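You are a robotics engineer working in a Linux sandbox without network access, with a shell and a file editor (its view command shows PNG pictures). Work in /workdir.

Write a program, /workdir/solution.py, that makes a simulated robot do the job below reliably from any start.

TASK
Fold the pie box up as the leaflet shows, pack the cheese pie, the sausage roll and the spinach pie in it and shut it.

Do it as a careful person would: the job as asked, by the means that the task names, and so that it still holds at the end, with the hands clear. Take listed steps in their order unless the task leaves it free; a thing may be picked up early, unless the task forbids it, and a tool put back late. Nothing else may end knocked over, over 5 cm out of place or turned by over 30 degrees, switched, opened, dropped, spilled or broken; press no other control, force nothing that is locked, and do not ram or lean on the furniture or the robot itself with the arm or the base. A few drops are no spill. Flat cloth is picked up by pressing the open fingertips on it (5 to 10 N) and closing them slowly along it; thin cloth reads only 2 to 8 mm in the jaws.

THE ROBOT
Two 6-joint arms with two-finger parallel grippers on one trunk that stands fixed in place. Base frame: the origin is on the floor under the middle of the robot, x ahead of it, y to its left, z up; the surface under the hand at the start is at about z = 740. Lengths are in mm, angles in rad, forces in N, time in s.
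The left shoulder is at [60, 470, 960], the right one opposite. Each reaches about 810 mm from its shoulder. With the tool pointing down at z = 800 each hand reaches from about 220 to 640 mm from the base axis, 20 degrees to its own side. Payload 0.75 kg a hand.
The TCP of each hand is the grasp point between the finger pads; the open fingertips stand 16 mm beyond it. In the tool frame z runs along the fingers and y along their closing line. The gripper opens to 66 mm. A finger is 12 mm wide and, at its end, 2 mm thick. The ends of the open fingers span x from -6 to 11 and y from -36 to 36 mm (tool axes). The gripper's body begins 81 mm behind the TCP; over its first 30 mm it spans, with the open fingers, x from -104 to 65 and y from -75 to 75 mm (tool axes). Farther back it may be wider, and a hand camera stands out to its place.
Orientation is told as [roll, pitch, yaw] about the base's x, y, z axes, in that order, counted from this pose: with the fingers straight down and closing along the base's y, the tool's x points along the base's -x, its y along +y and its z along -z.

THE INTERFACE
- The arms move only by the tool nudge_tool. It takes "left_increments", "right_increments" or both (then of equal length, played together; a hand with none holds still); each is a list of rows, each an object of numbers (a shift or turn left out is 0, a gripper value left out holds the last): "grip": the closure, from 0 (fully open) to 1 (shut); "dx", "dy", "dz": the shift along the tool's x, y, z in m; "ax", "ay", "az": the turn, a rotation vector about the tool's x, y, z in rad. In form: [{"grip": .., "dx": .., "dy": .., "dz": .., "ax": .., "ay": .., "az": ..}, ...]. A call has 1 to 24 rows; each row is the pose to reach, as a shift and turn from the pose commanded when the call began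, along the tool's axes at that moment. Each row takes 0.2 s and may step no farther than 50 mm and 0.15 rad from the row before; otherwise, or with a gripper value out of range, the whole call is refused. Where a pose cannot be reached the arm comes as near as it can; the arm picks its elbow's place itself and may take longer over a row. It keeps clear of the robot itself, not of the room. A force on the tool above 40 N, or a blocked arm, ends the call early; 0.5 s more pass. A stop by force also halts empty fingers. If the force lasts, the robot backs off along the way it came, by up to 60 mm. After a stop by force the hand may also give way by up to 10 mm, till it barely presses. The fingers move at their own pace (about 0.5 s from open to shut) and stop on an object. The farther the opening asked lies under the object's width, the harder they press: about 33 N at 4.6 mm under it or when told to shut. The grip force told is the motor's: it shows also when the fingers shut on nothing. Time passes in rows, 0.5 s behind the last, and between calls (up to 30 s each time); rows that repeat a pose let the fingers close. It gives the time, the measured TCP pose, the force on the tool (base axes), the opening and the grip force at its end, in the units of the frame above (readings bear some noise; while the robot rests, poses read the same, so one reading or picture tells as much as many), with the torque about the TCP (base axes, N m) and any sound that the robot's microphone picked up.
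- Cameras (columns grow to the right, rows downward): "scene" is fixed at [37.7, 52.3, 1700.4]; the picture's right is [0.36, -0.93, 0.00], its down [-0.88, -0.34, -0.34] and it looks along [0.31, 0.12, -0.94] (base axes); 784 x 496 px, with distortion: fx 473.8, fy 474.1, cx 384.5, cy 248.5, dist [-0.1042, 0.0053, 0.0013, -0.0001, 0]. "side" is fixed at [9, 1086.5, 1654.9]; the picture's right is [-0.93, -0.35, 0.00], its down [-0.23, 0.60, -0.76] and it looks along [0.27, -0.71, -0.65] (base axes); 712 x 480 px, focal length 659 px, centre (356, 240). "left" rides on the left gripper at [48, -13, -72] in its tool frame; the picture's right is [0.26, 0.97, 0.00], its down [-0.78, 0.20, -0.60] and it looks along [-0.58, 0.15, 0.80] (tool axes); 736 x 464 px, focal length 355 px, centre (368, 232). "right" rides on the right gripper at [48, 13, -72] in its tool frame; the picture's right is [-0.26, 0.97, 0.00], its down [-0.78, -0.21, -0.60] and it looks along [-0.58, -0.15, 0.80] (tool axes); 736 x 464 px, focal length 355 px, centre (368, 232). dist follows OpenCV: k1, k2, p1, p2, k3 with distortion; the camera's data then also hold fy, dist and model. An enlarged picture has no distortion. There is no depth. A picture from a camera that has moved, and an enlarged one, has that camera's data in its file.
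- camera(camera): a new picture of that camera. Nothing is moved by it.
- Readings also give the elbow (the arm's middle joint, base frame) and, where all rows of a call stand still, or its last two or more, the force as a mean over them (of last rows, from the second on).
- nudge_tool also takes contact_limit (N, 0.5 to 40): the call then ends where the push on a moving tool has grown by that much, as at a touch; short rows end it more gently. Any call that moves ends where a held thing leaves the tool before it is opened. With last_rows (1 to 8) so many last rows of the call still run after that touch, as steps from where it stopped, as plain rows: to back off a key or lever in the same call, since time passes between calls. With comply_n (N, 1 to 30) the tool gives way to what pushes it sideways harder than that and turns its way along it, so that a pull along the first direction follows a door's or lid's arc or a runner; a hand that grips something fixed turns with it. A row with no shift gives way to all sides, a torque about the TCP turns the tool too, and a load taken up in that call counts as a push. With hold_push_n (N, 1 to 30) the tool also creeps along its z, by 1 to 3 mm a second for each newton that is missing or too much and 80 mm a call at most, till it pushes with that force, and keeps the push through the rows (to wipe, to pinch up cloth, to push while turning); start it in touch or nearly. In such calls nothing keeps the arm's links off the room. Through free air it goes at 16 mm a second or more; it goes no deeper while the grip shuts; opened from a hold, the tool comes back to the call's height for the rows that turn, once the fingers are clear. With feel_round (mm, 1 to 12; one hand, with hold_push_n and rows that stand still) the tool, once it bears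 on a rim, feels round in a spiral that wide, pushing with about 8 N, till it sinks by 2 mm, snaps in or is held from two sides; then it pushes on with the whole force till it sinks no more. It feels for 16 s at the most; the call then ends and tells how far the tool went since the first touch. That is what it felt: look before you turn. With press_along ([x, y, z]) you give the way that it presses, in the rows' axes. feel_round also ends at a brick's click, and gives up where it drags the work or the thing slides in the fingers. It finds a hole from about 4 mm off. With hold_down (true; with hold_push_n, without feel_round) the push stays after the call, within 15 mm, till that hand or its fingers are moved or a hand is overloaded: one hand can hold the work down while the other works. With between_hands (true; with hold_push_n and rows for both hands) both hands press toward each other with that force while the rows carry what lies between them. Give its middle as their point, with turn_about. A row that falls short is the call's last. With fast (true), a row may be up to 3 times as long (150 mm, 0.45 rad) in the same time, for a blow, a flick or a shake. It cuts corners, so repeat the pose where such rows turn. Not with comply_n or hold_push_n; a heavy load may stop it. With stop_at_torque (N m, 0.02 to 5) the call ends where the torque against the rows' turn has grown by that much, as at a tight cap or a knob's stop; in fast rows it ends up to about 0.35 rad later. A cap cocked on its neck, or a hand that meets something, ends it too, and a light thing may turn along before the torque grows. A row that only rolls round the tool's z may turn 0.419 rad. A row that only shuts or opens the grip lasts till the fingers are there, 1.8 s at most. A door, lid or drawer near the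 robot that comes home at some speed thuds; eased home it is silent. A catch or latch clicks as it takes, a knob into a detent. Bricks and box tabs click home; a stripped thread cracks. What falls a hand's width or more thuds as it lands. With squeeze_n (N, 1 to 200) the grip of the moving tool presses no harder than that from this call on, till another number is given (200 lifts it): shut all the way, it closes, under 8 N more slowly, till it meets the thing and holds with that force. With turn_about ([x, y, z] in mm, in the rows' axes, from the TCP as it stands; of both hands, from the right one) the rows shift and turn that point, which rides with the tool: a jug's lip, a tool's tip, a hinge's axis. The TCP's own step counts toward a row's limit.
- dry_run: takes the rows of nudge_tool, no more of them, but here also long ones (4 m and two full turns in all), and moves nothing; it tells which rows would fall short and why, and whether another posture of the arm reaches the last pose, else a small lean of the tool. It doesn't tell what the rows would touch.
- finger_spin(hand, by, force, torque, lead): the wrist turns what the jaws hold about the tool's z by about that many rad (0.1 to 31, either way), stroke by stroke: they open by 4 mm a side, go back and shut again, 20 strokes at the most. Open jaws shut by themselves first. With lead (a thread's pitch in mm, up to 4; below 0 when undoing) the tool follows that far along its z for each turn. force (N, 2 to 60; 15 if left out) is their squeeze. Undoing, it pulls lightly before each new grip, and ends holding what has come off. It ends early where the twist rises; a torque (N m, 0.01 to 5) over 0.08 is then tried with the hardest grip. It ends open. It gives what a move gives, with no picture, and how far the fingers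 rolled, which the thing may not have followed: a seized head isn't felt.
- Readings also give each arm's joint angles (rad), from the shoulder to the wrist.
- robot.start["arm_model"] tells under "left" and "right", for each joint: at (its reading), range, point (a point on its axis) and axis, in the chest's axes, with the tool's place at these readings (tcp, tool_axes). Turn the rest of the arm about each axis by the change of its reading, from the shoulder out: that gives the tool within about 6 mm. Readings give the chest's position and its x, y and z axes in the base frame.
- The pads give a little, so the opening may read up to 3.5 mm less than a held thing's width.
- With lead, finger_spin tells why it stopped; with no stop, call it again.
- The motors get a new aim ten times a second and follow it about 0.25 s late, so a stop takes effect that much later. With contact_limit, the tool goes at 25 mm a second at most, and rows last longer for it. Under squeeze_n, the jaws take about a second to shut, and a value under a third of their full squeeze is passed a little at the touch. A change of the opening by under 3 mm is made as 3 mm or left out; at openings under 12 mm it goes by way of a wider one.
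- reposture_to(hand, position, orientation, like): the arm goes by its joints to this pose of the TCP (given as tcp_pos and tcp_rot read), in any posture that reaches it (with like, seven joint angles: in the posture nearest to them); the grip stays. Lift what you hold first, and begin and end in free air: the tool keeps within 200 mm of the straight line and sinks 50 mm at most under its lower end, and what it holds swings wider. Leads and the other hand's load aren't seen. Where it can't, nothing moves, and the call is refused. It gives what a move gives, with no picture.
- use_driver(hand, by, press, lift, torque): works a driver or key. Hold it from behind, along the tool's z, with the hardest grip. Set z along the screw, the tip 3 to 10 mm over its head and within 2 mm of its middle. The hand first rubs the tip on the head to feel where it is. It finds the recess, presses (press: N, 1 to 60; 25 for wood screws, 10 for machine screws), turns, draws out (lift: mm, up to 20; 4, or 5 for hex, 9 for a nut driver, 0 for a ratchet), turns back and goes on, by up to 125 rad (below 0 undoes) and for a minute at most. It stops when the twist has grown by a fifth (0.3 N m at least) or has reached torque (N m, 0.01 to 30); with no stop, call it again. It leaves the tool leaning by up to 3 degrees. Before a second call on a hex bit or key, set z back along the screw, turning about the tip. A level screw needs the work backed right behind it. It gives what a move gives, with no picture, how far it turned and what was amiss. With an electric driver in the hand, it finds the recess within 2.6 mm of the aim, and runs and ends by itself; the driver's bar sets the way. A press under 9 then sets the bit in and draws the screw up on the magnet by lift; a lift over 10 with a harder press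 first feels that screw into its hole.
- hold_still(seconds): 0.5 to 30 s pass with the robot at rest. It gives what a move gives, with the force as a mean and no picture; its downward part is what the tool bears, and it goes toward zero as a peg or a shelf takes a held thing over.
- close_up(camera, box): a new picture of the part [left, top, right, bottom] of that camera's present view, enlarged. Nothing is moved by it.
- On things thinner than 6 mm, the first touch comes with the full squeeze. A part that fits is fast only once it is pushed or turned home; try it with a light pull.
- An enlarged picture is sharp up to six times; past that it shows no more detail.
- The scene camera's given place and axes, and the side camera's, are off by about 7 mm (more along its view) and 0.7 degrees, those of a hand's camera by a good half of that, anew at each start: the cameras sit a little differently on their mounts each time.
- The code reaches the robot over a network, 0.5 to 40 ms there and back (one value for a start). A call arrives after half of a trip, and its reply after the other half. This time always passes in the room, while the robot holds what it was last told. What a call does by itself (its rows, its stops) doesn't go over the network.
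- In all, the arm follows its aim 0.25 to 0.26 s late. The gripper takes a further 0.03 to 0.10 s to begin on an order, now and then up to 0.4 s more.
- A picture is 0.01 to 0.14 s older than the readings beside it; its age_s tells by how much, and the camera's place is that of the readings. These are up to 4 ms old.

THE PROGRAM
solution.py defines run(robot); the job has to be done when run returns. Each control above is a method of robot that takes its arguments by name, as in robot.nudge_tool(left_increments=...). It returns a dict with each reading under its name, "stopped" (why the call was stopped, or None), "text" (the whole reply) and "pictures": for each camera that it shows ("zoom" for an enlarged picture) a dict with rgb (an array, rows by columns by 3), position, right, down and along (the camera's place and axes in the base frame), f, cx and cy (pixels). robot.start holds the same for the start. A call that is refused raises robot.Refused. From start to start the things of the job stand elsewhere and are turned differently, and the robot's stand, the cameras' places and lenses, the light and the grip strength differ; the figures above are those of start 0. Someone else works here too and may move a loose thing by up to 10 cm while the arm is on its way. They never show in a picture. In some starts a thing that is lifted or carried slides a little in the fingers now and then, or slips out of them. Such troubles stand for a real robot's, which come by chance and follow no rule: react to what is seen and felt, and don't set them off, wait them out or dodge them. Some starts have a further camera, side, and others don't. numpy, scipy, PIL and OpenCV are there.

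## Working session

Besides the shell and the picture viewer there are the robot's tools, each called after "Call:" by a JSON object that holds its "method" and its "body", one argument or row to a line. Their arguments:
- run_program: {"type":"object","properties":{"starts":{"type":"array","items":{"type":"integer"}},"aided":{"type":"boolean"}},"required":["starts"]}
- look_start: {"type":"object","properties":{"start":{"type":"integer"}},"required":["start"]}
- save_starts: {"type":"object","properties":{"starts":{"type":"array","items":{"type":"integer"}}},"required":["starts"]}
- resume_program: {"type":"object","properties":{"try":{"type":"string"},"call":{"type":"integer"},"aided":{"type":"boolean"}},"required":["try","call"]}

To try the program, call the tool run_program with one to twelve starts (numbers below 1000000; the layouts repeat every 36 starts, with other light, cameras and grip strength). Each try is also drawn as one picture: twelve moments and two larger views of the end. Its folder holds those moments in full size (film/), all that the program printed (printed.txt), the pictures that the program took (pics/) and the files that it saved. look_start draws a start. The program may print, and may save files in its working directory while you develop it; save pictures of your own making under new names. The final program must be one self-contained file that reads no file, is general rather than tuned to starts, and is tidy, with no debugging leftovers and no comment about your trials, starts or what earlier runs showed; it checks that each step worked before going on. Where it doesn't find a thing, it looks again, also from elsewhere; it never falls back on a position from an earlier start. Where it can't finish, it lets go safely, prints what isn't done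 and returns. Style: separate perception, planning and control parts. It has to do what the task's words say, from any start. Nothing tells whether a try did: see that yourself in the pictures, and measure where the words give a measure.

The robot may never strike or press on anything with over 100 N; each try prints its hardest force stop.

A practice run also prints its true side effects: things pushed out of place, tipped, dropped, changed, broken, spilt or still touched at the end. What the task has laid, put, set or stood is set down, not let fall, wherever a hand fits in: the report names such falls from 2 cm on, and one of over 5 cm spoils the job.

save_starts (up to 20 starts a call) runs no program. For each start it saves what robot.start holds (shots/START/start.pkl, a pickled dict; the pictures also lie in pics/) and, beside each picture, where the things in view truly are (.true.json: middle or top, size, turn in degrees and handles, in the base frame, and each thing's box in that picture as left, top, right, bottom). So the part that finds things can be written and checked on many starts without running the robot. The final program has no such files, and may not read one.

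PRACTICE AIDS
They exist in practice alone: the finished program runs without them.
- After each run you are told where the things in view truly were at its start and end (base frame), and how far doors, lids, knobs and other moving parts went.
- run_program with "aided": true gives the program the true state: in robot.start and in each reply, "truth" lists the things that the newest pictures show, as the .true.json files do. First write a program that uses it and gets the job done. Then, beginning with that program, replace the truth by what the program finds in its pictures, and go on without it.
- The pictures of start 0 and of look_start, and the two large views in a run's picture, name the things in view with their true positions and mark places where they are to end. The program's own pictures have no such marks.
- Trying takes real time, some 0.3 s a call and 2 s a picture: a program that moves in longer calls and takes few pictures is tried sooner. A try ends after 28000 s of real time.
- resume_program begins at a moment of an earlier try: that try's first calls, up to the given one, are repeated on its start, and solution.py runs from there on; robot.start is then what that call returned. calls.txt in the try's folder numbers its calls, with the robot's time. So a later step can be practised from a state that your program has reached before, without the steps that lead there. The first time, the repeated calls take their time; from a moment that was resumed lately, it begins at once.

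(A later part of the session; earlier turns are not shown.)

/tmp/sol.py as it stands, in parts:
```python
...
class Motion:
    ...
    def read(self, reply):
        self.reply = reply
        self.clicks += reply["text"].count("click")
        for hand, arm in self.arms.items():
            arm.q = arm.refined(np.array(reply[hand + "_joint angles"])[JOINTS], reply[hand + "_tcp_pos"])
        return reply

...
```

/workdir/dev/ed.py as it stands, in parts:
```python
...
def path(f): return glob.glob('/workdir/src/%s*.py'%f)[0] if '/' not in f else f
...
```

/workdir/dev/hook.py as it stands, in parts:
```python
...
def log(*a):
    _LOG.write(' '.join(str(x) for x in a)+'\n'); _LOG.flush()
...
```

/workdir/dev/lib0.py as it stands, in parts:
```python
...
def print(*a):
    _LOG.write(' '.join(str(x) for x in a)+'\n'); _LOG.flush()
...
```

```bash
cd /workdir && cat src/k_job.py
```

```text
LID_STATES = [{"lid": lid, "tuck": tuck} for lid, tuck in ((90, 88), (76, 98), (48, 66), (26, 64), (5, 64))]


class Hold:
    """A hand's hold on the box: the tool in the box's frame, the box's place on the table and how it is lifted from there."""

    def __init__(self, grasp, flat):
        self.grasp, self.flat, self.lift = grasp, flat, Pose()

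    @property
    def lifted(self):
        """The side that is off the table, if any."""
        return None if self.lift.R[2, 2] > 0.999 else "right" if self.lift.R[2, 0] > 0 else "left"

    def note(self, pose):
        """Takes in that the box is seen at this pose, where it has turned or slid in the jaws."""
        tool, flat = self.flat @ self.lift @ self.grasp, pose @ self.lift.inverse()
        self.flat = on_table(*flat.p[:2], Box(flat).yaw)
        self.grasp = (self.flat @ self.lift).inverse() @ tool


def close_to(a, b, mm, degrees):
    shift, angle = a.gap(b)
    return shift < mm and angle < rad(degrees)


def in_box(place):
    return abs(place.p[0]) < 80 and abs(place.p[1]) < 50


class Job:
    """Does the steps in their order. What is seen of the box tells which step is next, so a failed one is done again."""

    TRIES = 4

    def __init__(self, robot):
        self.world = World()
        self.hands = Hands(robot, self.world)
        self.eyes = Eyes(self.hands)
        self.planner = Planner(self.hands.arms, self.world)
        self.holds, self.tabs = {}, Counter()
        self.surveyed, self.carried = False, None

    @property
    def box(self):
        return self.world.box

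    @property
    def angles(self):
        return self.world.box.angles

    @property
    def locked(self):
        """The sides both of whose tabs have been heard to click home."""
        return [side for side in SIDES if self.tabs[side] >= 2]

    def steps(self):
        """Each step's name, whether it is done, how it is done, and how it may have left the creases if it fails."""
        angles = self.angles if self.box else Box(Pose()).angles

        def unsure(*names):
            return [{name: angles[name] for name in names}]

        yield "find the things", self.surveyed, self.survey, []
        for wall in WALLS:
            yield f"raise the {wall} wall", angles[wall] > 62, partial(self.raise_wall, wall), unsure(wall, f"left {wall} ear")
        for side in ("right", "left"):
            outer, top, inner = (f"{side} {part}" for part in ("outer", "top", "inner"))
            rolled = angles[top] > 30
            for wall in WALLS:
                ear = f"{side} {wall} ear"
                yield f"fold the {ear} in", rolled or angles[ear] > 70, partial(self.fold_ear, side, wall), unsure(ear)
            yield f"raise the {side} side", rolled or angles[outer] > 35, partial(self.raise_side, side), unsure(outer)
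            if side == "right":
                yield "set the back wall upright", rolled or angles["back"] > 82, self.square_back, unsure("back")
            shapes = [dict(zip((outer, top, inner), shape)) for shape in ((48, 0, 0), (51, 57, 37), (90, 82, 98))]
            yield f"roll and lock the {side} side", side in self.locked, partial(self.lock_side, side), shapes
        for name in BERTHS:
            yield f"pack the {name}", name in self.world.packed, partial(self.pack, name), []
        for part in ("left wing", "tuck", "right wing"):
            least, step = (48, self.fold_tuck) if part == "tuck" else (86, partial(self.fold_wing, part.split()[0]))
            yield f"fold the lid's {part}", angles[part] > least or angles["lid"] > 35, step, unsure(part)
        yield "shut the lid", angles["lid"] > 86, self.shut, LID_STATES

    def run(self):
        tries = Counter()
        while True:
            left = [(name, step, outcomes) for name, done, step, outcomes in self.steps() if not done]
            if not left or tries[left[0][0]] >= self.TRIES:
                break
            tries[left[0][0]] += 1
            self.attempt(*left[0])
        self.clear_hands()
        print("Not done: " + "; ".join(step[0] for step in left) if left else "The box is folded, packed and shut.")

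    def attempt(self, name, step, outcomes):
        try:
            step()
        except (Trouble, self.hands.robot.Refused) as trouble:
            print(f"Could not {name}: {trouble}")
            self.recover(outcomes)

    def clear_hands(self):
        """Sets down what is held, lets go and takes both hands out of the way, as far as that can be done."""
        moves = [self.put_back] + [partial(self.withdraw, hand) for hand in HANDS if hand not in self.holds]
        moves += [partial(move, hand) for hand in self.holds for move in (self.let_go, self.withdraw)]
        for move in moves:
            try:
                move()
            except (Trouble, self.hands.robot.Refused) as trouble:
                print("While clearing the hands: %s" % trouble)
        self.holds = {}

    def withdraw(self, hand):
        hands = self.hands
        if np.abs(hands.goal[hand] - hands.arms[hand].home).max() > 0.05:
            hands.ease_off(hand, max(hands.width(hand), 26))
            try:
                hands.draw_back(hand, 50)
            finally:
                hands.home(hand)

    def put_back(self):
        """Sets a pastry that is still in the hand down where it was taken."""
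        if self.carried is not None:
            (stroke, frame), self.carried = self.carried, None
            if self.hands.width(stroke.hand) > 15:
                self.hands.enter(stroke, frame, keep_grip=True)
                self.hands.send({stroke.hand: self.hands.line(stroke.hand, frame @ stroke.end + UP, step=12)})
                self.hands.jaws(stroke.hand, OPEN, 3, squeeze_n=200)

    def recover(self, outcomes):
        self.clear_hands()
        if self.surveyed:
            try:
                self.look(*outcomes, mm=25, degrees=12, doubt=45 if len(outcomes) == 1 else 7)
            except Trouble as trouble:
                print(f"While looking again: {trouble}")

    def survey(self):
        hands, world = self.hands, self.world
        hands.send({hand: hands.swing(hand, arm.home) for hand, arm in hands.arms.items()}, dict.fromkeys(HANDS, OPEN))
        view = self.eyes.table()
        fit = find_box([view], {}, {})
        if fit.agreement < 0.6:
            raise Trouble("the blank is not to be seen")
        world.box = fit.box
        self.find_things(view)
        self.calibrate()
        self.find_things(self.eyes.table())
        self.surveyed = True

    def find_things(self, view):
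        world, reach = self.world, np.vstack(outlines(self.box))
        leaflet = find_leaflet(view) or on_table(reach[:, 0].max(), 0, 0)
        world.leaflet = leaflet @ Pose((max(0, leaflet.inverse()(reach)[:, 0].max() + 4), 0, 0))
        world.near_edge = reach[:, 0].min()
        world.tray = find_tray(view)
        if world.tray is not None:
            world.table_end = on_table(0, TRAY.placed(world.tray).points[:, 1].min(), 0)
        world.pastries = find_pastries(view, world, list(PASTRIES))

    def calibrate(self):
        def overview():
            return Fit([self.eyes.overhead(np.vstack(outlines(self.box)))], self.box, floating(15, 2), {}).solve()

        before, sightings = overview(), {}
        for hand in HANDS:
            sightings[hand] = []
            for q in self.planner.viewpoints(hand):
                self.hands.go(hand, q)
                sightings[hand] += filter(None, [self.eyes.sight_blank(hand, self.box)])
            self.hands.home(hand)
            if len(sightings[hand]) < 3:
                raise Trouble("the %s hand's camera does not see the blank well" % hand)
        fit = overview()
        if not close_to(fit.box.pose, before.box.pose, 4, 1):
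            raise Trouble("the blank has been moved")
        self.eyes.scene, pose = calibrate(self.hands.arms, Sighting(fit, 0.1), sightings)
        self.world.box = Box(pose)

    def creases(self):
        """Where each crease is taken to be while it isn't worked on, and how many degrees it may be off."""
        result = {name: (angle, 3) if angle > 10 else (0, 2) for name, angle in self.angles.items() if name != "floor"}
        if self.angles["back"] > 10:
            result["back"] = self.angles["back"], 7
        result.update((name, (angle, 0.3)) for name, angle in self.angles.items() if "wing" in name and angle > 70)
        for side in self.locked:
            result.update({side + " " + part: (90, 0) for part in ("back ear", "front ear", "outer", "top", "inner")})
            result.update(dict.fromkeys(WALLS, (89, 1)))
        return result

    def look(self, *expected, mm=8, degrees=4, doubt=20):
        """Brings what is known of the box up to date; expected are guesses at the creases that were worked on."""
        creases, pose_doubt, pivot = self.creases(), lying(mm, degrees), (0, 0, 0)
        for hold in self.holds.values():
            pose_doubt += vec(0, 0, 1.5, rad(1.2), rad(1.2), 0)
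            if hold.lifted:
                pose_doubt[3], pivot = rad(4), PIVOTS[hold.lifted]
            if hold.lifted == "right":
                creases.update({"left top": (6, 3), "left inner": (4, 3)})
        angles, doubts = ({name: pair[i] for name, pair in creases.items()} for i in (0, 1))
        doubts.update((name, doubt) for guess in expected for name in guess)
        guesses = [Box(self.box.pose, {**angles, **guess}) for guess in expected or [{}]]
        self.world.box = self.perceive(guesses, pose_doubt, doubts, pivot)

    def perceive(self, guesses, pose_doubt, doubts, pivot):
        """Looks for the box where it should be, then around there, then all over the table."""
        fit = self.eyes.box(guesses, pose_doubt, doubts, pivot)
        if fit.agreement < 0.6:
            fit = self.eyes.box(guesses, np.maximum(pose_doubt, lying(60, 20)), doubts, pivot)
        if fit.agreement < 0.6 and not self.holds:
            fit = find_box([self.eyes.table()], fit.prior.angles, doubts)
        if fit.agreement < 0.6:
            raise Trouble("the box is not to be seen as it should be")
        return fit.box

    def turn_to(self, hand, point, azimuth, elevation):
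        """Brings a hand's camera before a point of the box, if it can get there; the direction is in the box's frame."""
        q = self.planner.viewpoint(hand, self.box.pose(point), deg(self.box.yaw) + azimuth, elevation)
        self.hands.go(hand, self.hands.arms[hand].home if q is None else q, OPEN)

    def confirm(self):
        """Looks again once a hand has arrived, since the box may have been moved meanwhile."""
        before = self.box.pose
        self.look()
        if not close_to(before, self.box.pose, 12, 6):
            raise Trouble("the box has been moved")

    def approach(self, plan):
        """Goes to the start of the stroke that plan makes from the creases' angles, and gives that stroke."""
        self.hands.enter(plan(self.angles), self.box.pose)
        self.confirm()
        return plan(self.angles)

    def take(self, hand, plan):
        """Pinches the box."""
        stroke = self.approach(plan)
        self.hands.perform(stroke, self.box.pose)
        self.hands.jaws(hand, 0, 2)
        self.note_hold(hand)

    def note_hold(self, hand):
        self.holds[hand] = Hold(self.box.pose.inverse() @ self.hands.pose(hand), self.box.pose)

    def let_go(self, hand, distance=70):
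        hold = self.holds.get(hand)
        if hold:
            if hold.lifted:
                self.move_box(hand, [hold.flat @ hold.lift, hold.flat])
            del self.holds[hand]
            self.hands.jaws(hand, 28, 2)
            self.hands.draw_back(hand, distance)

    def move_box(self, hand, poses):
        self.hands.glide(hand, *[pose @ self.holds[hand].grasp for pose in along_way(poses, 14)], rest=1)
        self.world.box = Box(poses[-1], self.angles)

    def stands_for(self, station, flat):
        """Whether a place of the box is near the one chosen for a step and will do for it."""
        goal = self.planner.place(station)
        return close_to(flat, goal, 5, 2) or close_to(flat, goal, 25, 8) and self.planner.suits(station, flat, 3)

    def shift(self, hand, station):
        """Takes the held box to its place for a step, lifted on the way as it is at the higher end."""
        hold, goal = self.holds[hand], self.planner.place(station)
        self.hands.home(OTHER[hand])
        lift = min(hold.lift, station.lift, key=lambda pose: pose.R[2, 2])
        way = [pose @ lift for pose in self.planner.way(hold.flat, goal, lift)]
        self.move_box(hand, [hold.flat @ hold.lift] + way + [goal @ station.lift])
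        hold.flat, hold.lift = goal, station.lift

    def carry(self, hand, station):
        """Shifts the held box until it is seen to stand right for a step."""
        hold = self.holds[hand]
        for _ in range(3):
            if close_to(hold.lift, station.lift, 13, 4.5) and self.stands_for(station, hold.flat):
                return
            self.shift(hand, station)
            self.look(mm=12, degrees=6)
            if not close_to(self.box.pose, hold.flat @ hold.lift, 35, 16):
                raise Trouble("the box has not come along")
            hold.note(self.box.pose)

    def slide(self, station):
        """Slides the flat-sided blank toward its place for a step, a fingertip of each hand on it, till it will do."""
        for _ in range(7):
            if self.planner.suits(station, self.box.pose, 5) or self.stands_for(station, self.box.pose):
                return
            way = [self.box.pose] + along_way(self.planner.way(self.box.pose, self.planner.place(station)), 12)
            enough = next((i for i, pose in enumerate(way) if self.planner.suits(station, pose, 10)), len(way))
            paths = {hand: self.planner.pad(hand, way[:enough + 4]) for hand in HANDS}
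            paths = {hand: path for hand, path in paths.items() if len(path) > min(3, len(way) - 1)}
            if not paths:
                break
            count = min(len(path) for path in paths.values())
            for hand, path in paths.items():
                self.hands.go(hand, self.hands.arms[hand].posture(path[0] + 27 * UP), 0)
            self.confirm()
            self.hands.drag({hand: path[:count] for hand, path in paths.items()})
            self.world.box = Box(way[count - 1], self.angles)
            self.look(mm=25, degrees=12)
        raise Trouble("the blank does not slide to its place")

    def pry_ear(self, wall):
        """The right hand pins the blank while the left hand lifts the wall's left ear off the table."""
        hands, ear = self.hands, "left %s ear" % wall
        hands.enter(prying(wall), self.box.pose)
        hands.perform(self.approach(lambda angles: pinning(wall)), self.box.pose)
        hands.pin("right", 22)
        for _ in range(3):
            self.look()
            hands.enter(prying(wall), self.box.pose)
            hands.perform(prying(wall), self.box.pose)
            hands.pry("left", self.box.pose((-143, WALLS[wall] * 85, 0)), -self.box.pose.R[:, 0], EAR_LENGTH)
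            self.look({ear: 22})
            if ear_is_up(wall, self.angles):
                break
        hands.unload("right", vec(0, -20, 50))
        hands.home("right")
        if not ear_is_up(wall, self.angles):
            raise Trouble("the ear stays flat")

    def raise_wall(self, wall):
        hands, ear = self.hands, "left %s ear" % wall
        self.slide(wall_station(wall, self.angles))
        if not ear_is_up(wall, self.angles):
            self.pry_ear(wall)
        hands.home("right")
        stroke = self.approach(partial(wall_raising, wall))
        hands.perform(stroke, self.box.pose, slice(1, 4))
        hands.jaws("left", 0)
        hands.perform(stroke, self.box.pose, slice(4, None))
        self.holds["left"] = hold = Hold(stroke.end, self.box.pose)
        self.look({wall: 88, ear: 0})
        if self.angles[wall] < 62:
            raise Trouble("the ear has slipped from the jaws")
        if wall == "back":
            self.shift("left", wall_station("front", self.angles))
        hands.perform(wall_creasing(wall), hold.flat, slice(1, -1))
        hands.wait(10)
        hands.perform(wall_creasing(wall), hold.flat, slice(-1, None))
        del self.holds["left"]
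        hands.jaws("left", 28, 3)
        hands.draw_back("left", 50)
        self.world.box = self.box.but({wall: 85, ear: 0})
        hands.home("left")
        self.look({wall: 84, ear: 0}, mm=15, degrees=7)

    def hold_for(self, side):
        """Has the other hand hold the box while a side is folded; gives that hand."""
        hand = OTHER[side]
        if hand not in self.holds:
            self.let_go(side)
            if side == "right":
                self.hands.home("right")
                self.take(hand, lambda angles: front_grip(angles["front"]))
                self.hands.glide(hand, self.box.pose @ front_grip().end, rest=1)
                self.note_hold(hand)
                self.world.box = self.box.but({"front": 90})
            else:
                self.hands.home("left")
                self.take(hand, lambda angles: side_grip("right"))
        return hand

    def fold_ear(self, side, wall):
        self.carry(self.hold_for(side), ear_station(side, self.angles))
        stroke = back_ear_folding(side, self.angles) if wall == "back" else front_ear_folding(side)
        self.sweep(stroke, -2, 10)
        self.look({f"{side} {wall} ear": 89})

    def sweep(self, stroke, pause, seconds):
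        """Makes a folding stroke, holding the crease at its farthest for a while so that it sets."""
        self.hands.enter(stroke, self.box.pose)
        self.hands.perform(stroke, self.box.pose, slice(1, pause))
        self.hands.wait(seconds)
        self.hands.perform(stroke, self.box.pose, slice(pause, None))

    def raise_side(self, side):
        self.carry(self.hold_for(side), raising_station(side, self.angles))
        self.sweep(side_raising(side), -4, 10)
        self.look({side + " outer": 50})

    def square_back(self):
        self.carry(self.hold_for("right"), rolling_station("right", self.angles))
        self.let_go("left", 45)
        self.look({"front": 88})
        self.hands.perform(self.approach(back_squaring), self.box.pose, slice(1, 3))
        self.hands.jaws("left", 0)
        self.hands.perform(back_squaring(self.angles), self.box.pose, slice(3, None))
        self.hands.jaws("left", 0)
        self.hands.jaws("left", 26, 2)
        self.hands.glide("left", self.hands.meant("left") + 70 * UP)
        self.look({"back": 86})

    def lock_side(self, side):
        """Rolls the side's inner wall over the ears, squeezes it flat and presses its tabs into the floor's slots."""
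        hands = self.hands
        self.carry(self.hold_for(side), rolling_station(side, self.angles))
        stroke, clicks = side_rolling(side, self.angles), hands.clicks
        hands.enter(stroke, self.box.pose)
        try:
            hands.perform(stroke, self.box.pose)
            self.double_wall(side)
            for squeeze, push in ((6, 15), (10, 24), (15, 32)):
                if self.tabs[side] + hands.clicks - clicks < 2:
                    hands.jaws(side, 14, 2)
                    hands.glide(side, self.box.pose @ side_locking(side, 40), rest=1)
                    hands.jaws(side, 0, 6, squeeze_n=squeeze)
                    hands.bear(side, -push * UP)
                    hands.ease_off(side, 14)
        finally:
            self.tabs[side] += hands.clicks - clicks
            hands.ease_off(side, 22 if hands.width(side) < 18 else OPEN)
            hands.draw_back(side, np.clip(TABLE + 115 - hands.meant(side).p[2], 30, 95))
        if side not in self.locked:
            raise Trouble("the tabs did not click home")
        self.look()

    def double_wall(self, side):
        """Squeezes the inner wall against the outer one, low down, since its tabs must scrape over the floor."""
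        hands = self.hands
        for height in (14, 8, 8):
            hands.glide(side, self.box.pose @ side_locking(side, height), rest=5, width=0)
            if hands.width(side) < 9:
                return
            hands.jaws(side, 26, 3)
        raise Trouble("the inner wall does not go home")

    def set_at(self, station):
        """Has the left hand slide the made-up box to its place for a step, unless it stands there."""
        for hand in list(self.holds):
            self.let_go(hand)
        if not self.stands_for(station, self.box.pose):
            self.hands.home("right")
            self.take("left", lambda angles: turning_grip())
            self.carry("left", station)
            self.let_go("left")
            self.hands.home("left")
            self.look()

    def find_pastry(self, name):
        """Looks from above and, failing that, with the right hand's camera into the box, at the tray and around the box.

        Gives the pastry's pose in the frame of the box, or None.
        """
        world, view = self.world, self.eyes.table()
        names = [other for other in PASTRIES if other not in world.packed]
        world.tray = find_tray(view) or world.tray
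        world.pastries = find_pastries(view, world, names)
        tray = [] if world.tray is None else [self.box.pose.inverse()(world.tray.p)]
        for point in [(0, 12, 20), *tray, (0, -170, 0), (190, -60, 0), (-170, -100, 0), (150, 170, 0)]:
            if name in world.pastries:
                break
            self.turn_to("right", point, -90, 62)
            view = self.eyes.from_hand("right", self.box.pose(np.add(point, rounded(300, 200, 0) @ np.eye(2, 3))))
            world.pastries.update(find_pastries(view, world, names))
        return self.box.pose.inverse() @ world.pastries[name] if name in world.pastries else None

    def spot(self, hand, poses):
        """Where the hand's camera shows the pastries that should be at about these poses."""
        focus = np.vstack([pose(PASTRIES[name].points * (2.5, 2.5, 1)) for name, pose in poses.items()])
        return fit_pastries(self.eyes.from_hand(hand, focus), self.box, poses)

    def pack(self, name):
        hand, world = "right", self.world
        self.set_at(packing_station(self.angles))
        self.hands.home(*HANDS)
        place = self.find_pastry(name)
        if place is None:
            raise Trouble("it is not to be seen")
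        if not in_box(place):
            self.pick_up(hand, name)
            place = self.lay_in(hand, name)
        self.inspect_packing(hand, name, place)

    def pick_up(self, hand, name):
        hands, world = self.hands, self.world
        stroke, frame = self.planner.grasp(hand, name)
        hands.enter(stroke, frame)
        before = world.pastries[name]
        now = self.spot(hand, {name: before}).get(name)
        if now is None or norm(now.p - before.p) > 12 or not PASTRIES[name].round and before.gap(now)[1] > rad(15):
            raise Trouble("it has been moved")
        frame = frame + (now.p - before.p) if PASTRIES[name].round else now @ before.inverse() @ frame
        del world.pastries[name]
        hands.perform(stroke, frame)
        hands.jaws(hand, OPEN)
        self.carried = stroke, frame
        hands.jaws(hand, 0, 8, squeeze_n=4)
        hands.glide(hand, hands.meant(hand) + 90 * UP, step=20)
        self.feel(hand, name)

    def lay_in(self, hand, name):
        """Puts the held pastry in the box and gives its pose there."""
        hands, berth = self.hands, self.planner.berth(name)
        stroke = placing(hand, name, berth)
        hands.enter(stroke, self.box.pose, keep_grip=True)
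        self.confirm()
        self.feel(hand, name)
        hands.perform(stroke, self.box.pose, slice(1, -1), keep_grip=True)
        self.feel(hand, name)
        self.carried = None
        hands.perform(stroke, self.box.pose, slice(-1, None))
        hands.jaws(hand, stroke.keys[-1][1], 3)
        hands.glide(hand, hands.meant(hand) @ Pose((0, 0, -25)), self.box.pose @ stroke.start, step=15, squeeze_n=200)
        return berth.pose + (20 * UP if berth is ON_TOP else 0)

    def feel(self, hand, name):
        if not -16 < self.hands.width(hand) - PASTRIES[name].width < 6:
            raise Trouble("it is not in the jaws as it should be")

    def inspect_packing(self, hand, name, place):
        """Sees that a pastry lies in the box, and that none lies where the lid's wings come down."""
        world = self.world
        self.turn_to(hand, (0, 12, 20), -90, 62)
        self.look()
        seen = self.spot(hand, {other: self.box.pose @ pose for other, pose in {**world.packed, name: place}.items()})
        if name not in seen:
            place = self.find_pastry(name) or place
            if not in_box(place):
                raise Trouble("it has not stayed in the box")
        world.pastries.pop(name, None)
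        world.packed[name] = place
        world.packed.update((other, self.box.pose.inverse() @ pose) for other, pose in seen.items())
        for side in SIDES if len(world.packed) == len(BERTHS) else ():
            u, v, _ = world.outermost(side)
            if SIDES[side] * u > BETWEEN_WINGS:
                stroke = nudging(hand, side, v)
                self.hands.perform(self.approach(lambda angles: stroke), self.box.pose)

    def hold_lid(self):
        if "right" not in self.holds:
            self.set_at(lid_station(self.angles))
            self.take("right", lid_grip)

    def fold_wing(self, side):
        """The other hand holds the lid, by its tuck flap once that is folded."""
        hand = OTHER[side]
        if self.angles["tuck"] < 30 and side == "left":
            self.hold_lid()
        elif hand not in self.holds:
            if side not in self.holds:
                self.set_at(lid_station(self.angles))
                self.hands.home(side)
            self.take(hand, partial(tuck_grip, hand))
            self.let_go(side, 80)
        self.sweep(wing_folding(side, self.angles), -5, 8)
        self.world.box = self.box.but({side + " wing": 90})
        if self.angles["tuck"] >= 30:
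            self.let_go(hand)
        self.inspect_lid()

    def inspect_lid(self):
        """From the front, where it shows best how far the wings are turned in."""
        self.turn_to("left", (0, 25, 130), -90, 30)
        self.look({name: self.angles[name] for name in ("left wing", "right wing") if self.angles[name] > 30})

    def fold_tuck(self):
        self.hold_lid()
        self.sweep(tuck_folding(self.angles), -3, 0.5)
        self.look({"tuck": 62})

    def shut(self):
        hands = self.hands
        self.set_at(lid_station(self.angles))
        hands.home("right")
        hands.perform(self.approach(shutting), self.box.pose)
        hands.wait(10)
        hands.glide("left", hands.meant("left") + 60 * UP, step=10)
        self.world.box = Box(self.box.pose @ Pose((0, -10, 0)), {**self.angles, **LID_STATES[1]})
        self.turn_to("left", (0, 0, 60), -155, 25)
        hands.wait(10)
        self.look(*LID_STATES, mm=20, degrees=6, doubt=7)


def run(robot):
    Job(robot).run()
```

```bash
cd /workdir && ls runs/070_start15/pics | tail -40 | head -40; sed -n 1,400p src/g_find.py | grep -n "class Pastry" -A95
```

```text
457_zoom.json
457_zoom.png
462_zoom.json
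462_zoom.png
464_zoom.json
464_zoom.png
465_zoom.json
465_zoom.png
484_zoom.json
484_zoom.png
485_zoom.json
485_zoom.png
486_zoom.json
486_zoom.png
498_zoom.json
498_zoom.png
499_zoom.json
499_zoom.png
500_zoom.json
500_zoom.png
503_zoom.json
503_zoom.png
504_zoom.json
504_zoom.png
505_zoom.json
505_zoom.png
527_zoom.json
527_zoom.png
528_zoom.json
528_zoom.png
529_zoom.json
529_zoom.png
532_zoom.json
532_zoom.png
533_zoom.json
533_zoom.png
552_zoom.json
552_zoom.png
553_zoom.json
553_zoom.png
61:class Pastry:
62-    """A kind of pastry: its length, width and height, and the radius of its corners."""
63-
64-    def __init__(self, length, width, height, radius):
65-        self.length, self.width, self.height, self.radius = length, width, height, radius
66-        self.round = length == width
67-        rings = [(self.outline(-inset), z) for inset, z in ((2, 4), (0, 8), (0, height - 3), (5, height + 3))]
68-        self.points = np.vstack([np.c_[ring, np.full(len(ring), z)] for ring, z in rings])
69-        self.solid = block(-length / 2, length / 2, -width / 2, width / 2, 0, height + 4, 15)
70-
71-    def outline(self, margin=0):
72-        return rounded(self.length + 2 * margin, self.width + 2 * margin, self.radius + margin)
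73-
74-
75-PASTRIES = {"cheese pie": Pastry(64, 54, 21, 9), "spinach pie": Pastry(54, 54, 20, 27), "sausage roll": Pastry(87, 33, 22, 14)}
76-
77-
78-def crust(view, box):
79-    """From 1 where the view shows pastry to -1 where it doesn't; 0 where an arm or the box is in the way."""
80-    warmth = cv2.morphologyEx(cv2.GaussianBlur(view.baked, (0, 0), 0.6 / view.scale), cv2.MORPH_CLOSE, view.disc(6))
81-    eye, screens = view.pose.p, []
82-    for name, frame in box.frames().items():
83-        outside = frame.inverse()(eye)[2] < 0
84-        if name in ("lid", "tuck") or "wing" in name or outside and name.split()[-1] in ("front", "back", "outer"):
85-            screens.append(frame(PANELS[name].corners))
86-    level = 1.0 + 0.6 * cv2.dilate(view.mask(outlines(box)), view.disc(6))
87-    votes = np.clip((warmth - level) / 0.25, -1, 1) * (1 - view.hidden) * (1 - view.mask(screens))
88-    return np.pad(votes[4:-4, 4:-4], 4)
89-
90-
91-def find_pastries(view, world, names):
92-    """The poses of those named pastries that the view shows, leaving aside the ones that are packed."""
93-    low, grid = SEARCHED[0], 2.5
94-    packed = [(world.box.pose @ pose)(PASTRIES[name].points) for name, pose in world.packed.items()]
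95-    layer = view.from_above(crust(view, world.box) * (1 - view.mask(packed)), *SEARCHED, TABLE + 14, grid)
96-    x, y = low[:, None, None] + grid * np.indices(layer.shape)
97-    layer[world.leaflet.inverse()(np.dstack([x, y, np.full(x.shape, TABLE)]))[..., 0] > 0] = -1
98-    if layer.max() < 0.5:
99-        return {}
100-    rows, columns = np.nonzero(layer > 0.5)
101-    first = np.maximum([rows.min() - 12, columns.min() - 12], 0)
102-    layer, low = layer[first[0]:rows.max() + 12, first[1]:columns.max() + 12].copy(), low + grid * first
103-    found = {}
104-    while len(found) < len(names):
105-        matches = {name: best_match(layer, low, grid, kind.outline(), kind.outline(9), (1, -1),
106-                                    [0] if kind.round else np.arange(0, 180, 6))
107-                   for name, kind in PASTRIES.items() if name in names and name not in found}
108-        name = max(matches, key=lambda name: matches[name][0])
109-        score, pose = matches[name]
110-        if score < 0.45:
111-            break
112-        found[name] = pose
113-        corners = (pose(np.c_[PASTRIES[name].outline(2), np.zeros(24)])[:, :2] - low)[:, ::-1] / grid
114-        cv2.fillConvexPoly(layer, np.int32(corners * 16), -1, shift=4)
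115-    return found
116-
117-
118-def fit_pastries(view, box, poses):
119-    """The poses near the given ones at which the view shows those pastries; what it doesn't show there is left out."""
120-    votes = view.shrunk(crust(view, box))
121-
122-    def moved(x):
123-        return {name: pose @ Pose((dx, dy, 0), turn((0, 0, spin / 30)))
124-                for (name, pose), (dx, dy, spin) in zip(poses.items(), x.reshape(-1, 3))}
125-
126-    def score(x):
127-        return view.cover([pose(PASTRIES[name].points) for name, pose in moved(x).items()], votes) - 0.1 * x @ x
128-
129-    def shown(shape):
130-        return view.cover([shape], votes) > 0.3 * max(view.cover([shape], np.ones_like(votes)), 1000)
131-
132-    x = np.zeros(3 * len(poses))
133-    for step in (8, 4, 2, 1, 0.5):
134-        x = climb(score, x, dict.fromkeys(range(len(x)), step))
135-    return {name: pose for name, pose in moved(x).items() if shown(pose(PASTRIES[name].points))}
136-
137-
138-class Sighting:
139-    """Where one view puts the blank, and how sure that is, allowing for the play of what carries the camera."""
140-
141-    def __init__(self, fit, play):
142-        self.camera, self.pose = fit.views[0].pose, fit.box.pose
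143-        carried = np.eye(6)
144-        carried[:3, 3:] = -cross_matrix(self.pose.p - self.camera.p)
145-        carried *= play * vec(1, 1, 1, 0.005, 0.005, 0.005)
146-        self.whiten = np.linalg.inv(np.linalg.cholesky(fit.covariance[:6, :6] + carried @ carried.T))
147-
148-    def error(self, camera, blank):
149-        """How ill it agrees with the camera and the blank being at these poses."""
150-        expected = self.camera @ camera.inverse() @ blank
151-        return self.whiten @ np.r_[expected.p - self.pose.p, turn_vector(expected.R @ self.pose.R.T)]
152-
153-
154-def calibrate(arms, overview, sightings):
155-    """Finds the joints' offsets and where the arms and the cameras truly sit, from views of the blank.
156-
```

```bash
cd /workdir && cat src/i_plan.py
```

```text
def tray_solid(inset=0):
    x, y = TRAY_SIZE / 2 - inset
    return block(-x, x, -y, y, 0, 9)


TRAY = tray_solid()
LEAFLET = frustum((0, 200, -600, 600, 0), (300 * np.tan(LEAFLET_LEAN), 200, -600, 600, 300), 40)
BEYOND = block(200, 800, -500, -165, 0, 185, 60)


class World:
    """What is known of the things on the table. Packed pastries have their poses in the frame of the box."""

    def __init__(self):
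        self.box = self.leaflet = self.tray = self.near_edge = self.table_end = None
        self.pastries, self.packed = {}, {}

    def outermost(self, side):
        """The point of the packed pastries that is nearest to a side wall."""
        rims = np.vstack([pose(PASTRIES[name].points) for name, pose in self.packed.items()])
        return rims[(SIDES[side] * rims[:, 0]).argmax()]

    def things(self, without=None):
        poses = {"leaflet": self.leaflet, "tray": self.tray, "table's end": self.table_end, **self.pastries}
        solids = {"leaflet": LEAFLET, "tray": TRAY, "table's end": BEYOND}
        solids.update((name, kind.solid) for name, kind in PASTRIES.items())
        return {name: solids[name].placed(pose) for name, pose in poses.items() if pose is not None and name != without}


class Station:
    """What a step asks of the box's place: the strokes to be made there, the shapes that the box takes on the way,
    how it is lifted, and the place (x, y, yaw in degrees) at which the arms are most at ease."""

    def __init__(self, preferred, strokes, shapes, lift=Pose()):
        self.preferred, self.strokes, self.lift = vec(*preferred), list(strokes), lift
        self.shapes = [bulk(angles) for angles in shapes]


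def bulk(angles):
    return {name: PANELS[name].solid.placed(frame) for name, frame in own_frames(angles).items()}


def between(start, goal, stride):
    """Poses of the box from start to goal, no point of it moving much farther than the stride."""
    shift, angle = start.gap(goal)
    count = 1 + int(max(shift, 250 * angle) / stride)
    return [start.toward(goal, (i + 1) / count) for i in range(count)]


def along_way(poses, stride):
    return [pose for a, b in zip(poses, poses[1:]) for pose in between(a, b, stride)]


class Planner:
    """Chooses where the box is worked on, how it gets there, and how pastries are taken."""

    OFFSETS = sorted(product(range(-72, 97, 12), range(-96, 157, 12), range(-24, 25, 4)),
                     key=lambda o: o[0] ** 2 + 0.5 * o[1] ** 2 + 12 * o[2] ** 2)

    def __init__(self, arms, world):
        self.arms, self.world, self.chosen = arms, world, {}

    def spaces(self, margin, box=None, without=None):
        """The room around each arm. The table is let down by the margin, since strokes end close to it."""
        things = {**self.world.things(without), "table": ROOM["table"].placed(Pose(-margin * UP))}
        return {hand: Space(arm, things, box) for hand, arm in self.arms.items()}

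    def postures(self, stroke, frame, space, margin, touch=("table",)):
        """The postures for a stroke's keys, or None. With a margin they are also well within the joints' range."""
        arm, result = space.arm, []
        slack = 0.02 if margin > 5 else 0.06
        for tool, _ in stroke.keys:
            pose = frame @ tool
            q = arm.solve(pose, result[-1], slack=slack) if result else arm.posture(pose, slack=slack, over=stroke.over)
            if q is None or arm.ease(q) < margin - 5:
                return None
            result.append(q)
        clear = all(space.gap(q, width, touch) >= margin for q, (_, width) in zip(result, stroke.keys))
        return result if clear else None

    def obstacles(self, margin=14):
        """What the box has to keep clear of. Where there is hardly any room, it may graze the tray's rim."""
        things = self.world.things()
        if margin < 3 and "tray" in things:
            things["tray"] = tray_solid(14).placed(self.world.tray)
        return Solids({"deck": ROOM["deck"], **things})

    def leeway(self, shape, pose, obstacles):
        """How far a box of that shape stays from the things around it and from slipping over the table's edge."""
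        gaps = Solids({name: solid.placed(pose) for name, solid in shape.items()}).gaps(obstacles).min(0)
        gaps[obstacles.names.index("leaflet")] += 4
        return min(gaps.min(), pose(PANELS["floor"].corners)[:, 0].min() - self.world.near_edge + 35)

    def suits(self, station, flat, margin, spaces=None, obstacles=None):
        pose, spaces, obstacles = flat @ station.lift, spaces or self.spaces(margin), obstacles or self.obstacles(margin)
        if any(self.leeway(shape, pose, obstacles) < margin for shape in station.shapes):
            return False
        for stroke in station.strokes:
            if self.postures(stroke, pose, spaces[stroke.hand], margin) is None:
                station.strokes.sort(key=lambda other: other is not stroke)
                return False
        return True

    def place(self, station):
        """The place nearest to the preferred one that suits the step."""
        key = tuple(station.preferred)
        flat, margin = self.chosen.get(key, (None, 0))
        if flat and self.suits(station, flat, min(margin, 7)):
            return flat
        for margin in (14, 7, 2):
            spaces, obstacles = self.spaces(margin), self.obstacles(margin)
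            for x, y, yaw in station.preferred + self.OFFSETS:
                flat = on_table(x, y, rad(yaw))
                if self.suits(station, flat, margin, spaces, obstacles):
                    self.chosen[key] = flat, margin
                    return flat
        raise Trouble("there is no room for the box")

    def way(self, start, goal, lift=Pose()):
        """Poses by which the box can slide from start to goal without meeting anything."""
        shape, obstacles = bulk(self.world.box.angles), self.obstacles()
        needed = min([8] + [self.leeway(shape, end @ lift, obstacles) - 1.5 for end in (start, goal)])
        middle = start.toward(goal, 0.5)
        shifts = sorted(product(range(-60, 61, 20), range(-40, 121, 20)), key=norm)
        turns = [middle.R, start.R, goal.R]
        for vias in [[]] + [[Pose(middle.p + (*shift, 0), R)] for shift in shifts for R in turns]:
            poses = [start] + vias + [goal]
            if all(self.leeway(shape, pose @ lift, obstacles) >= needed for pose in along_way(poses, 12)):
                return poses
        raise Trouble("there is no way for the box")

    def pad(self, hand, way):
        """A fingertip's poses in the air and on a flat panel, for sliding the blank along as much of a way as can be."""
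        box, s = self.world.box, SIDES[hand]
        space = self.spaces(8, box)[hand]
        spots = [(195, 0, "inner"), (115, -88, "front ear"), (115, 88, "back ear"), (208, 38, "inner"),
                 (208, -38, "inner"), (120, 0, "outer"), (30, 0, None)]
        attitudes = ((-105, 30), (-105, 38), (-70, 30), (-40, 20)) if s > 0 else ((40, 30), (90, 25), (0, 25), (0, 5))
        frames, best = box.frames(), []
        for (u, v, part), (lean, tilt), spin in product(spots, attitudes, (180, 0)):
            spot = vec(s * u, v, 1)
            if frames[hand + " " + part if part else "floor"](spot)[2] > TABLE + 4:
                continue
            poses = [tool_pose(pose(spot) + 2 * UP, lean, tilt, spin) for pose in way]
            postures = [space.arm.posture(poses[0] + 27 * UP)]
            if postures[0] is None or space.gap(postures[0], 0, ("table",)) < 12:
                continue
            free = self.spaces(8)[hand]
            for pose in poses:
                q = space.arm.solve(pose, postures[-1])
                if q is None or space.arm.ease(q) < 8 or free.gap(q, 0, ("table",)) < 8:
                    break
                postures.append(q)
            best = max(best, poses[:len(postures) - 1], key=len)
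            if len(best) == len(way):
                break
        return best

    def berth(self, name):
        """The pastry's own berth, unless another has come to lie there."""
        own = Solids({name: PASTRIES[name].solid.placed(BERTHS[name].pose)})
        others = [Solids({other: PASTRIES[other].solid.placed(pose)}) for other, pose in self.world.packed.items()]
        return ON_TOP if any(own.gaps(other).min() < -12 for other in others) else BERTHS[name]

    def grasp(self, hand, name):
        """The stroke that takes a pastry, and the frame that it is made in."""
        pose, kind = self.world.pastries[name], PASTRIES[name]
        on_tray = self.world.tray is not None and all(np.abs(self.world.tray.inverse()(pose.p)[:2]) < TRAY_SIZE / 2)
        stroke, options = picking(hand, name, 11 if on_tray else 8), []
        space = self.spaces(10, self.world.box, name)[hand]
        for yaw in rad(range(0, 360, 15) if kind.round else (90, 270)):
            frame = pose @ Pose(R=turn((0, 0, yaw)))
            postures = self.postures(stroke, frame, space, -3, ("table", "tray"))
            if postures:
                q = postures[-1]
                ease, gap = min(space.arm.ease(q), 40), min(space.gap(q, OPEN, ("table", "tray")), 12)
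                options.append((abs(q[5]) - 0.05 * ease - 0.3 * gap, frame))
        if not options:
            raise Trouble("the %s is out of reach" % name)
        return stroke, min(options, key=lambda option: option[0])[1]

    def viewpoint(self, hand, point, azimuth, elevation):
        """A posture from which a hand's camera sees a point, past the fingers and from about that direction; or None."""
        arm, space = self.arms[hand], self.spaces(0, self.world.box)[hand]
        changes = sorted(product((0, -15, 15, -30, 30), (0, 10, 20), (0, -30, 30)), key=lambda c: norm(vec(*c) * (1, 1, 0.5)))
        for (aside, higher, farther), spin in product(changes, (-90, 90)):
            R = tool_pose(point, azimuth + aside, 90 - elevation - higher - 15 * np.sign(spin), spin).R
            q = arm.posture(Pose(point - R @ ((220 + farther) * PAST_FINGERS + LENS), R))
            if q is not None and arm.ease(q) > 15 and space.gap(q, OPEN) > 30:
                return q
        return None

    def viewpoints(self, hand):
        """Postures from which a hand's camera sees the blank, with the wrist turned in many ways."""
        arm, middle = self.arms[hand], self.world.box.pose((0, 50, 0))
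        inward, space = unit((arm.shoulder - middle) * (1, 1, 0)), self.spaces(0)[hand]
        for spin, aside, tilt in ((-190, 35, 25), (-140, -40, 35), (-90, 0, 5), (-60, 45, 35), (0, -30, 20), (50, 10, 35)):
            R = tool_pose(middle, deg(np.arctan2(inward[1], inward[0])) + aside, tilt, spin).R
            sight = R @ vec(-0.35, 0, 0.93)
            for back in range(0, 320, 20):
                q = arm.posture(Pose(middle + 230 * sight / sight[2] + back * inward - R @ LENS, R))
                if q is not None and arm.ease(q) > 20 and space.gap(q, OPEN) > 45:
                    yield q
                    break


def wall_station(wall, angles):
    """The back wall is raised near the robot and creased farther out, where the front wall is done next."""
    strokes = [wall_raising(wall, angles)] + ([] if ear_is_up(wall, angles) else [pinning(wall), prying(wall)])
    if wall == "back":
        return Station((345, 185, -96), strokes, [angles])
    return Station((415, 195, -104), strokes + [wall_creasing(name) for name in WALLS], [angles, {**angles, "back": 152}])


def holding(side):
    """How the box is held while a side is folded."""
    return front_grip() if side == "right" else side_grip("right")


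def ear_station(side, angles):
    strokes = [back_ear_folding(side, angles), front_ear_folding(side), holding(side)]
    if side == "right":
        return Station((385, 150, -102), strokes, [angles], tipped(side, 18))
    return Station((392, 148, -85), strokes, [angles])


def raising_station(side, angles):
    preferred, tip = ((370, 140, -92), 15) if side == "right" else ((392, 148, -85), 13)
    return Station(preferred, [side_raising(side), holding(side)], [angles], tipped(side, tip))


def rolling_station(side, angles):
    strokes = [side_rolling(side, angles), holding(side)]
    if side == "right":
        return Station((368, 155, -83), strokes + [back_squaring(angles), side_grip("right")], [angles])
    return Station((405, 150, -72), strokes, [angles])


def turning_grip():
    """The left hand's hold on its own side wall, high enough to miss what lies in the box."""
    return side_grip("left", 16, 45)


def packing_station(angles):
    return Station((335, 95, -3), [placing("right", *pair) for pair in BERTHS.items()] + [turning_grip()], [angles])


def lid_station(angles):
    folded = {**angles, "lid": 0, "tuck": 62}
    strokes = [wing_folding(side, folded) for side in SIDES] + [lid_grip(folded), tuck_folding(folded), tuck_grip("left", folded)]
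    return Station((385, 150, -86), strokes + [shutting(folded), turning_grip()], [angles])
```

```bash
cd /workdir && cat src/d_space.py; grep -n "def tool_pose" -A22 src/*.py
```

```text
OPEN = 66.0
LENS = vec(48, 0, -72)
PAST_FINGERS = unit((-0.27, 0, 0.96))
OTHER = {"left": "right", "right": "left"}
ROOM = {"table": block(170, 900, -900, 900, 700, TABLE, 3000), "deck": block(-400, 184, -800, 800, 760, 838, 25)}
FOREARM = block(-32, 32, -32, 32, -20, 320, 40)


@lru_cache(None)
def gripper_parts(width):
    """The parts of the gripper in its tool frame."""
    parts = {}
    for name, s in (("plus", 1), ("minus", -1)):
        def cut(x0, x1, y0, y1, back):
            return (x0, x1, *sorted((s * (width / 2 + y0), s * (width / 2 + y1))), TIP[2] - back)

        parts[name + " finger"] = frustum(cut(-24, 21, 4.5, 28, 53), cut(-4.5, 8.5, 0, 2, 0), 12)
        parts[name + " knuckle"] = frustum(cut(-36, 27, 0, 32, 92), cut(-24, 21, 0, 28, 53))
    for name, (x0, x1, y, near, far) in {"rail": (-40, 26, 75, 92, 118), "camera": (26, 62, 25, 84, 112),
                                         "housing": (-117, -30, 23, 108, 158), "wrist": (-32, 32, 32, 118, 230)}.items():
        parts[name] = block(x0, x1, -y, y, TIP[2] - far, TIP[2] - near, 25)
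    return parts


def arm_parts(arm, q, width):
    pose = arm.pose(q)
    parts = {name: part.placed(pose) for name, part in gripper_parts(round(width)).items()}
    joints = arm.chain(q)[2]
    wrist = pose.p - WRIST * pose.R[:, 2]
    z = unit(joints[3] - wrist)
    x = unit(np.cross(z, UP))
    parts["forearm"] = FOREARM.placed(Pose(wrist, np.stack([x, np.cross(z, x), z], 1)))
    return parts


def tool_pose(point, lean, tilt, spin, tip=TIP):
    """The pose that puts a fingertip at the point, the tool's top tilted toward the azimuth lean (all in degrees).

    With no spin, the finger on the tool's +y side is the lower one.
    """
    outward = vec(np.cos(rad(lean)), np.sin(rad(lean)), 0)
    z = -outward * np.sin(rad(tilt)) - UP * np.cos(rad(tilt))
    y = outward * np.cos(rad(tilt)) - UP * np.sin(rad(tilt))
    R = np.stack([np.cross(y, z), y, z], 1) @ turn((0, 0, rad(spin)))
    return Pose(point - R @ tip, R)


class Space:
    """What stands around one arm, to tell how clear of it a posture is."""

    def __init__(self, arm, things, box=None):
        self.arm = arm
        solids = {**ROOM, **things}
        for name, frame in (box.frames() if box else {}).items():
            if frame(PANELS[name].corners)[:, 2].max() > TABLE + 5:
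                solids[name] = PANELS[name].solid.placed(frame)
        self.solids = Solids(solids)

    def nearest(self, q, width, touch=()):
        """The least gap with its part and thing. The fingers may meet what is named in touch."""
        parts = Solids(arm_parts(self.arm, q, width))
        gaps = parts.gaps(self.solids)
        for j, name in enumerate(self.solids.names):
            if name in touch:
                gaps[[part.endswith("finger") for part in parts.names], j] = 99
            elif name.startswith("other"):
                gaps[:, j] -= 10
        i, j = np.unravel_index(gaps.argmin(), gaps.shape)
        return float(gaps[i, j]), parts.names[i], self.solids.names[j]

    def gap(self, q, width, touch=()):
        return self.nearest(q, width, touch)[0]

    def stride(self, a, b):
        """Roughly how far any part of the hand goes from one posture to the other."""
        return norm((b - a) * (550, 550, 400, 170, 230, 120))

    def route(self, start, goal, width, margin=25):
        """Postures to swing through from start to goal, or None."""
        ends = [(q, min(self.gap(q, width) - 2, margin)) for q in (start, goal)]
        least = min([margin] + [gap + 10 for _, gap in ends])
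        nodes, known = [start, goal], {}

        def clear(a, b):
            count = 1 + int(self.stride(a, b) / 18)
            for i in sorted(range(1, count), key=lambda i: -(i & -i)):
                q = a + (b - a) * i / count
                if self.gap(q, width) < min([margin] + [gap + 0.15 * self.stride(q, end) for end, gap in ends]):
                    return False
            return True

        for batch in self.waypoints(start, goal):
            nodes += [q for q in batch if q is not None and self.gap(q, width) > least]
            cost = np.array([[self.stride(a, b) + 60 for b in nodes] for a in nodes])
            while True:
                for (i, j), free in known.items():
                    cost[i, j] = cost[j, i] = cost[i, j] * free
                lengths, before = dijkstra(cost, indices=0, return_predecessors=True)
                if not np.isfinite(lengths[1]):
                    break
                path = [1]
                while path[0] != 0:
                    path.insert(0, before[path[0]])
                for i, j in zip(path, path[1:]):
                    if (i, j) not in known:
                        known[i, j] = known[j, i] = clear(nodes[i], nodes[j])
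                    if not known[i, j]:
                        break
                else:
                    return [nodes[i] for i in path[1:]]
        return None

    def waypoints(self, start, goal):
        """Ever more postures that a route may go by."""
        arm = self.arm
        yield []
        batch = [arm.home if start[4] > 0 else arm.gate(True)]
        for q in (start, goal):
            pose = arm.pose(q)
            back, inward = -pose.R[:, 2], unit((arm.shoulder - pose.p) * (1, 1, 0))
            for shift in (50 * back, 110 * back, 60 * UP, 130 * UP, 200 * UP + 50 * inward, 290 * UP + 110 * inward,
                          110 * back + 110 * UP, 200 * back + 30 * UP, 130 * UP + 150 * arm.side * vec(0, 1, 0)):
                batch.append(arm.solve(pose + shift, q, slack=0.5))
        yield batch
        chance = np.random.default_rng(0)
        for spread in (0.12, 0.25):
            steps = chance.normal(0, spread, (2, 15, 6)) * (1, 1, 1, 1.5, 1.5, 2) - vec(0, spread, 0, 0, 0, 0)
            yield [np.clip(q + step, *arm.comfort(q)) for q, some in zip((start, goal), steps) for step in some]
src/d_space.py:38:def tool_pose(point, lean, tilt, spin, tip=TIP):
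src/d_space.py-39-    """The pose that puts a fingertip at the point, the tool's top tilted toward the azimuth lean (all in degrees).
src/d_space.py-40-
src/d_space.py-41-    With no spin, the finger on the tool's +y side is the lower one.
src/d_space.py-42-    """
src/d_space.py-43-    outward = vec(np.cos(rad(lean)), np.sin(rad(lean)), 0)
src/d_space.py-44-    z = -outward * np.sin(rad(tilt)) - UP * np.cos(rad(tilt))
src/d_space.py-45-    y = outward * np.cos(rad(tilt)) - UP * np.sin(rad(tilt))
src/d_space.py-46-    R = np.stack([np.cross(y, z), y, z], 1) @ turn((0, 0, rad(spin)))
src/d_space.py-47-    return Pose(point - R @ tip, R)
src/d_space.py-48-
src/d_space.py-49-
src/d_space.py-50-class Space:
src/d_space.py-51-    """What stands around one arm, to tell how clear of it a posture is."""
src/d_space.py-52-
src/d_space.py-53-    def __init__(self, arm, things, box=None):
src/d_space.py-54-        self.arm = arm
src/d_space.py-55-        solids = {**ROOM, **things}
src/d_space.py-56-        for name, frame in (box.frames() if box else {}).items():
src/d_space.py-57-            if frame(PANELS[name].corners)[:, 2].max() > TABLE + 5:
src/d_space.py-58-                solids[name] = PANELS[name].solid.placed(frame)
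src/d_space.py-59-        self.solids = Solids(solids)
src/d_space.py-60-
```

```bash
cd /workdir && grep -n "spot #" runs/070_start15/log.txt | tail -3; python3 - <<'E'
import re,glob
from PIL import Image
t=open('/workdir/runs/070_start15/log.txt').read()
n=[int(x) for x in re.findall(r'spot #(\d+)',t)]
print(n)
import os
fs=sorted(glob.glob('/workdir/runs/070_start15/pics/*_zoom.png'))
c=[f for f in fs if int(os.path.basename(f).split('_')[0]) in (n[-1],n[-1]-1,n[-1]+1)]
print(c)
ims=[Image.open(f).convert('RGB') for f in c]
W=sum(i.width for i in ims);H=max(i.height for i in ims)
o=Image.new('RGB',(W,H));x=0
for i in ims:o.paste(i,(x,0));x+=i.width
o=o.resize((1500,int(H*1500/W)))
o.save('/tmp/a.png')
E
```

```text
195:  spot #342 cheese pie scene [2 2] hand [5 3] 1
216:  spot #363 spinach pie scene [1 4] hand [4 3] -73
234:  spot #383 sausage roll scene [1 1] hand [3 1] 1
[342, 363, 383]
['/workdir/runs/070_start15/pics/384_zoom.png']
```

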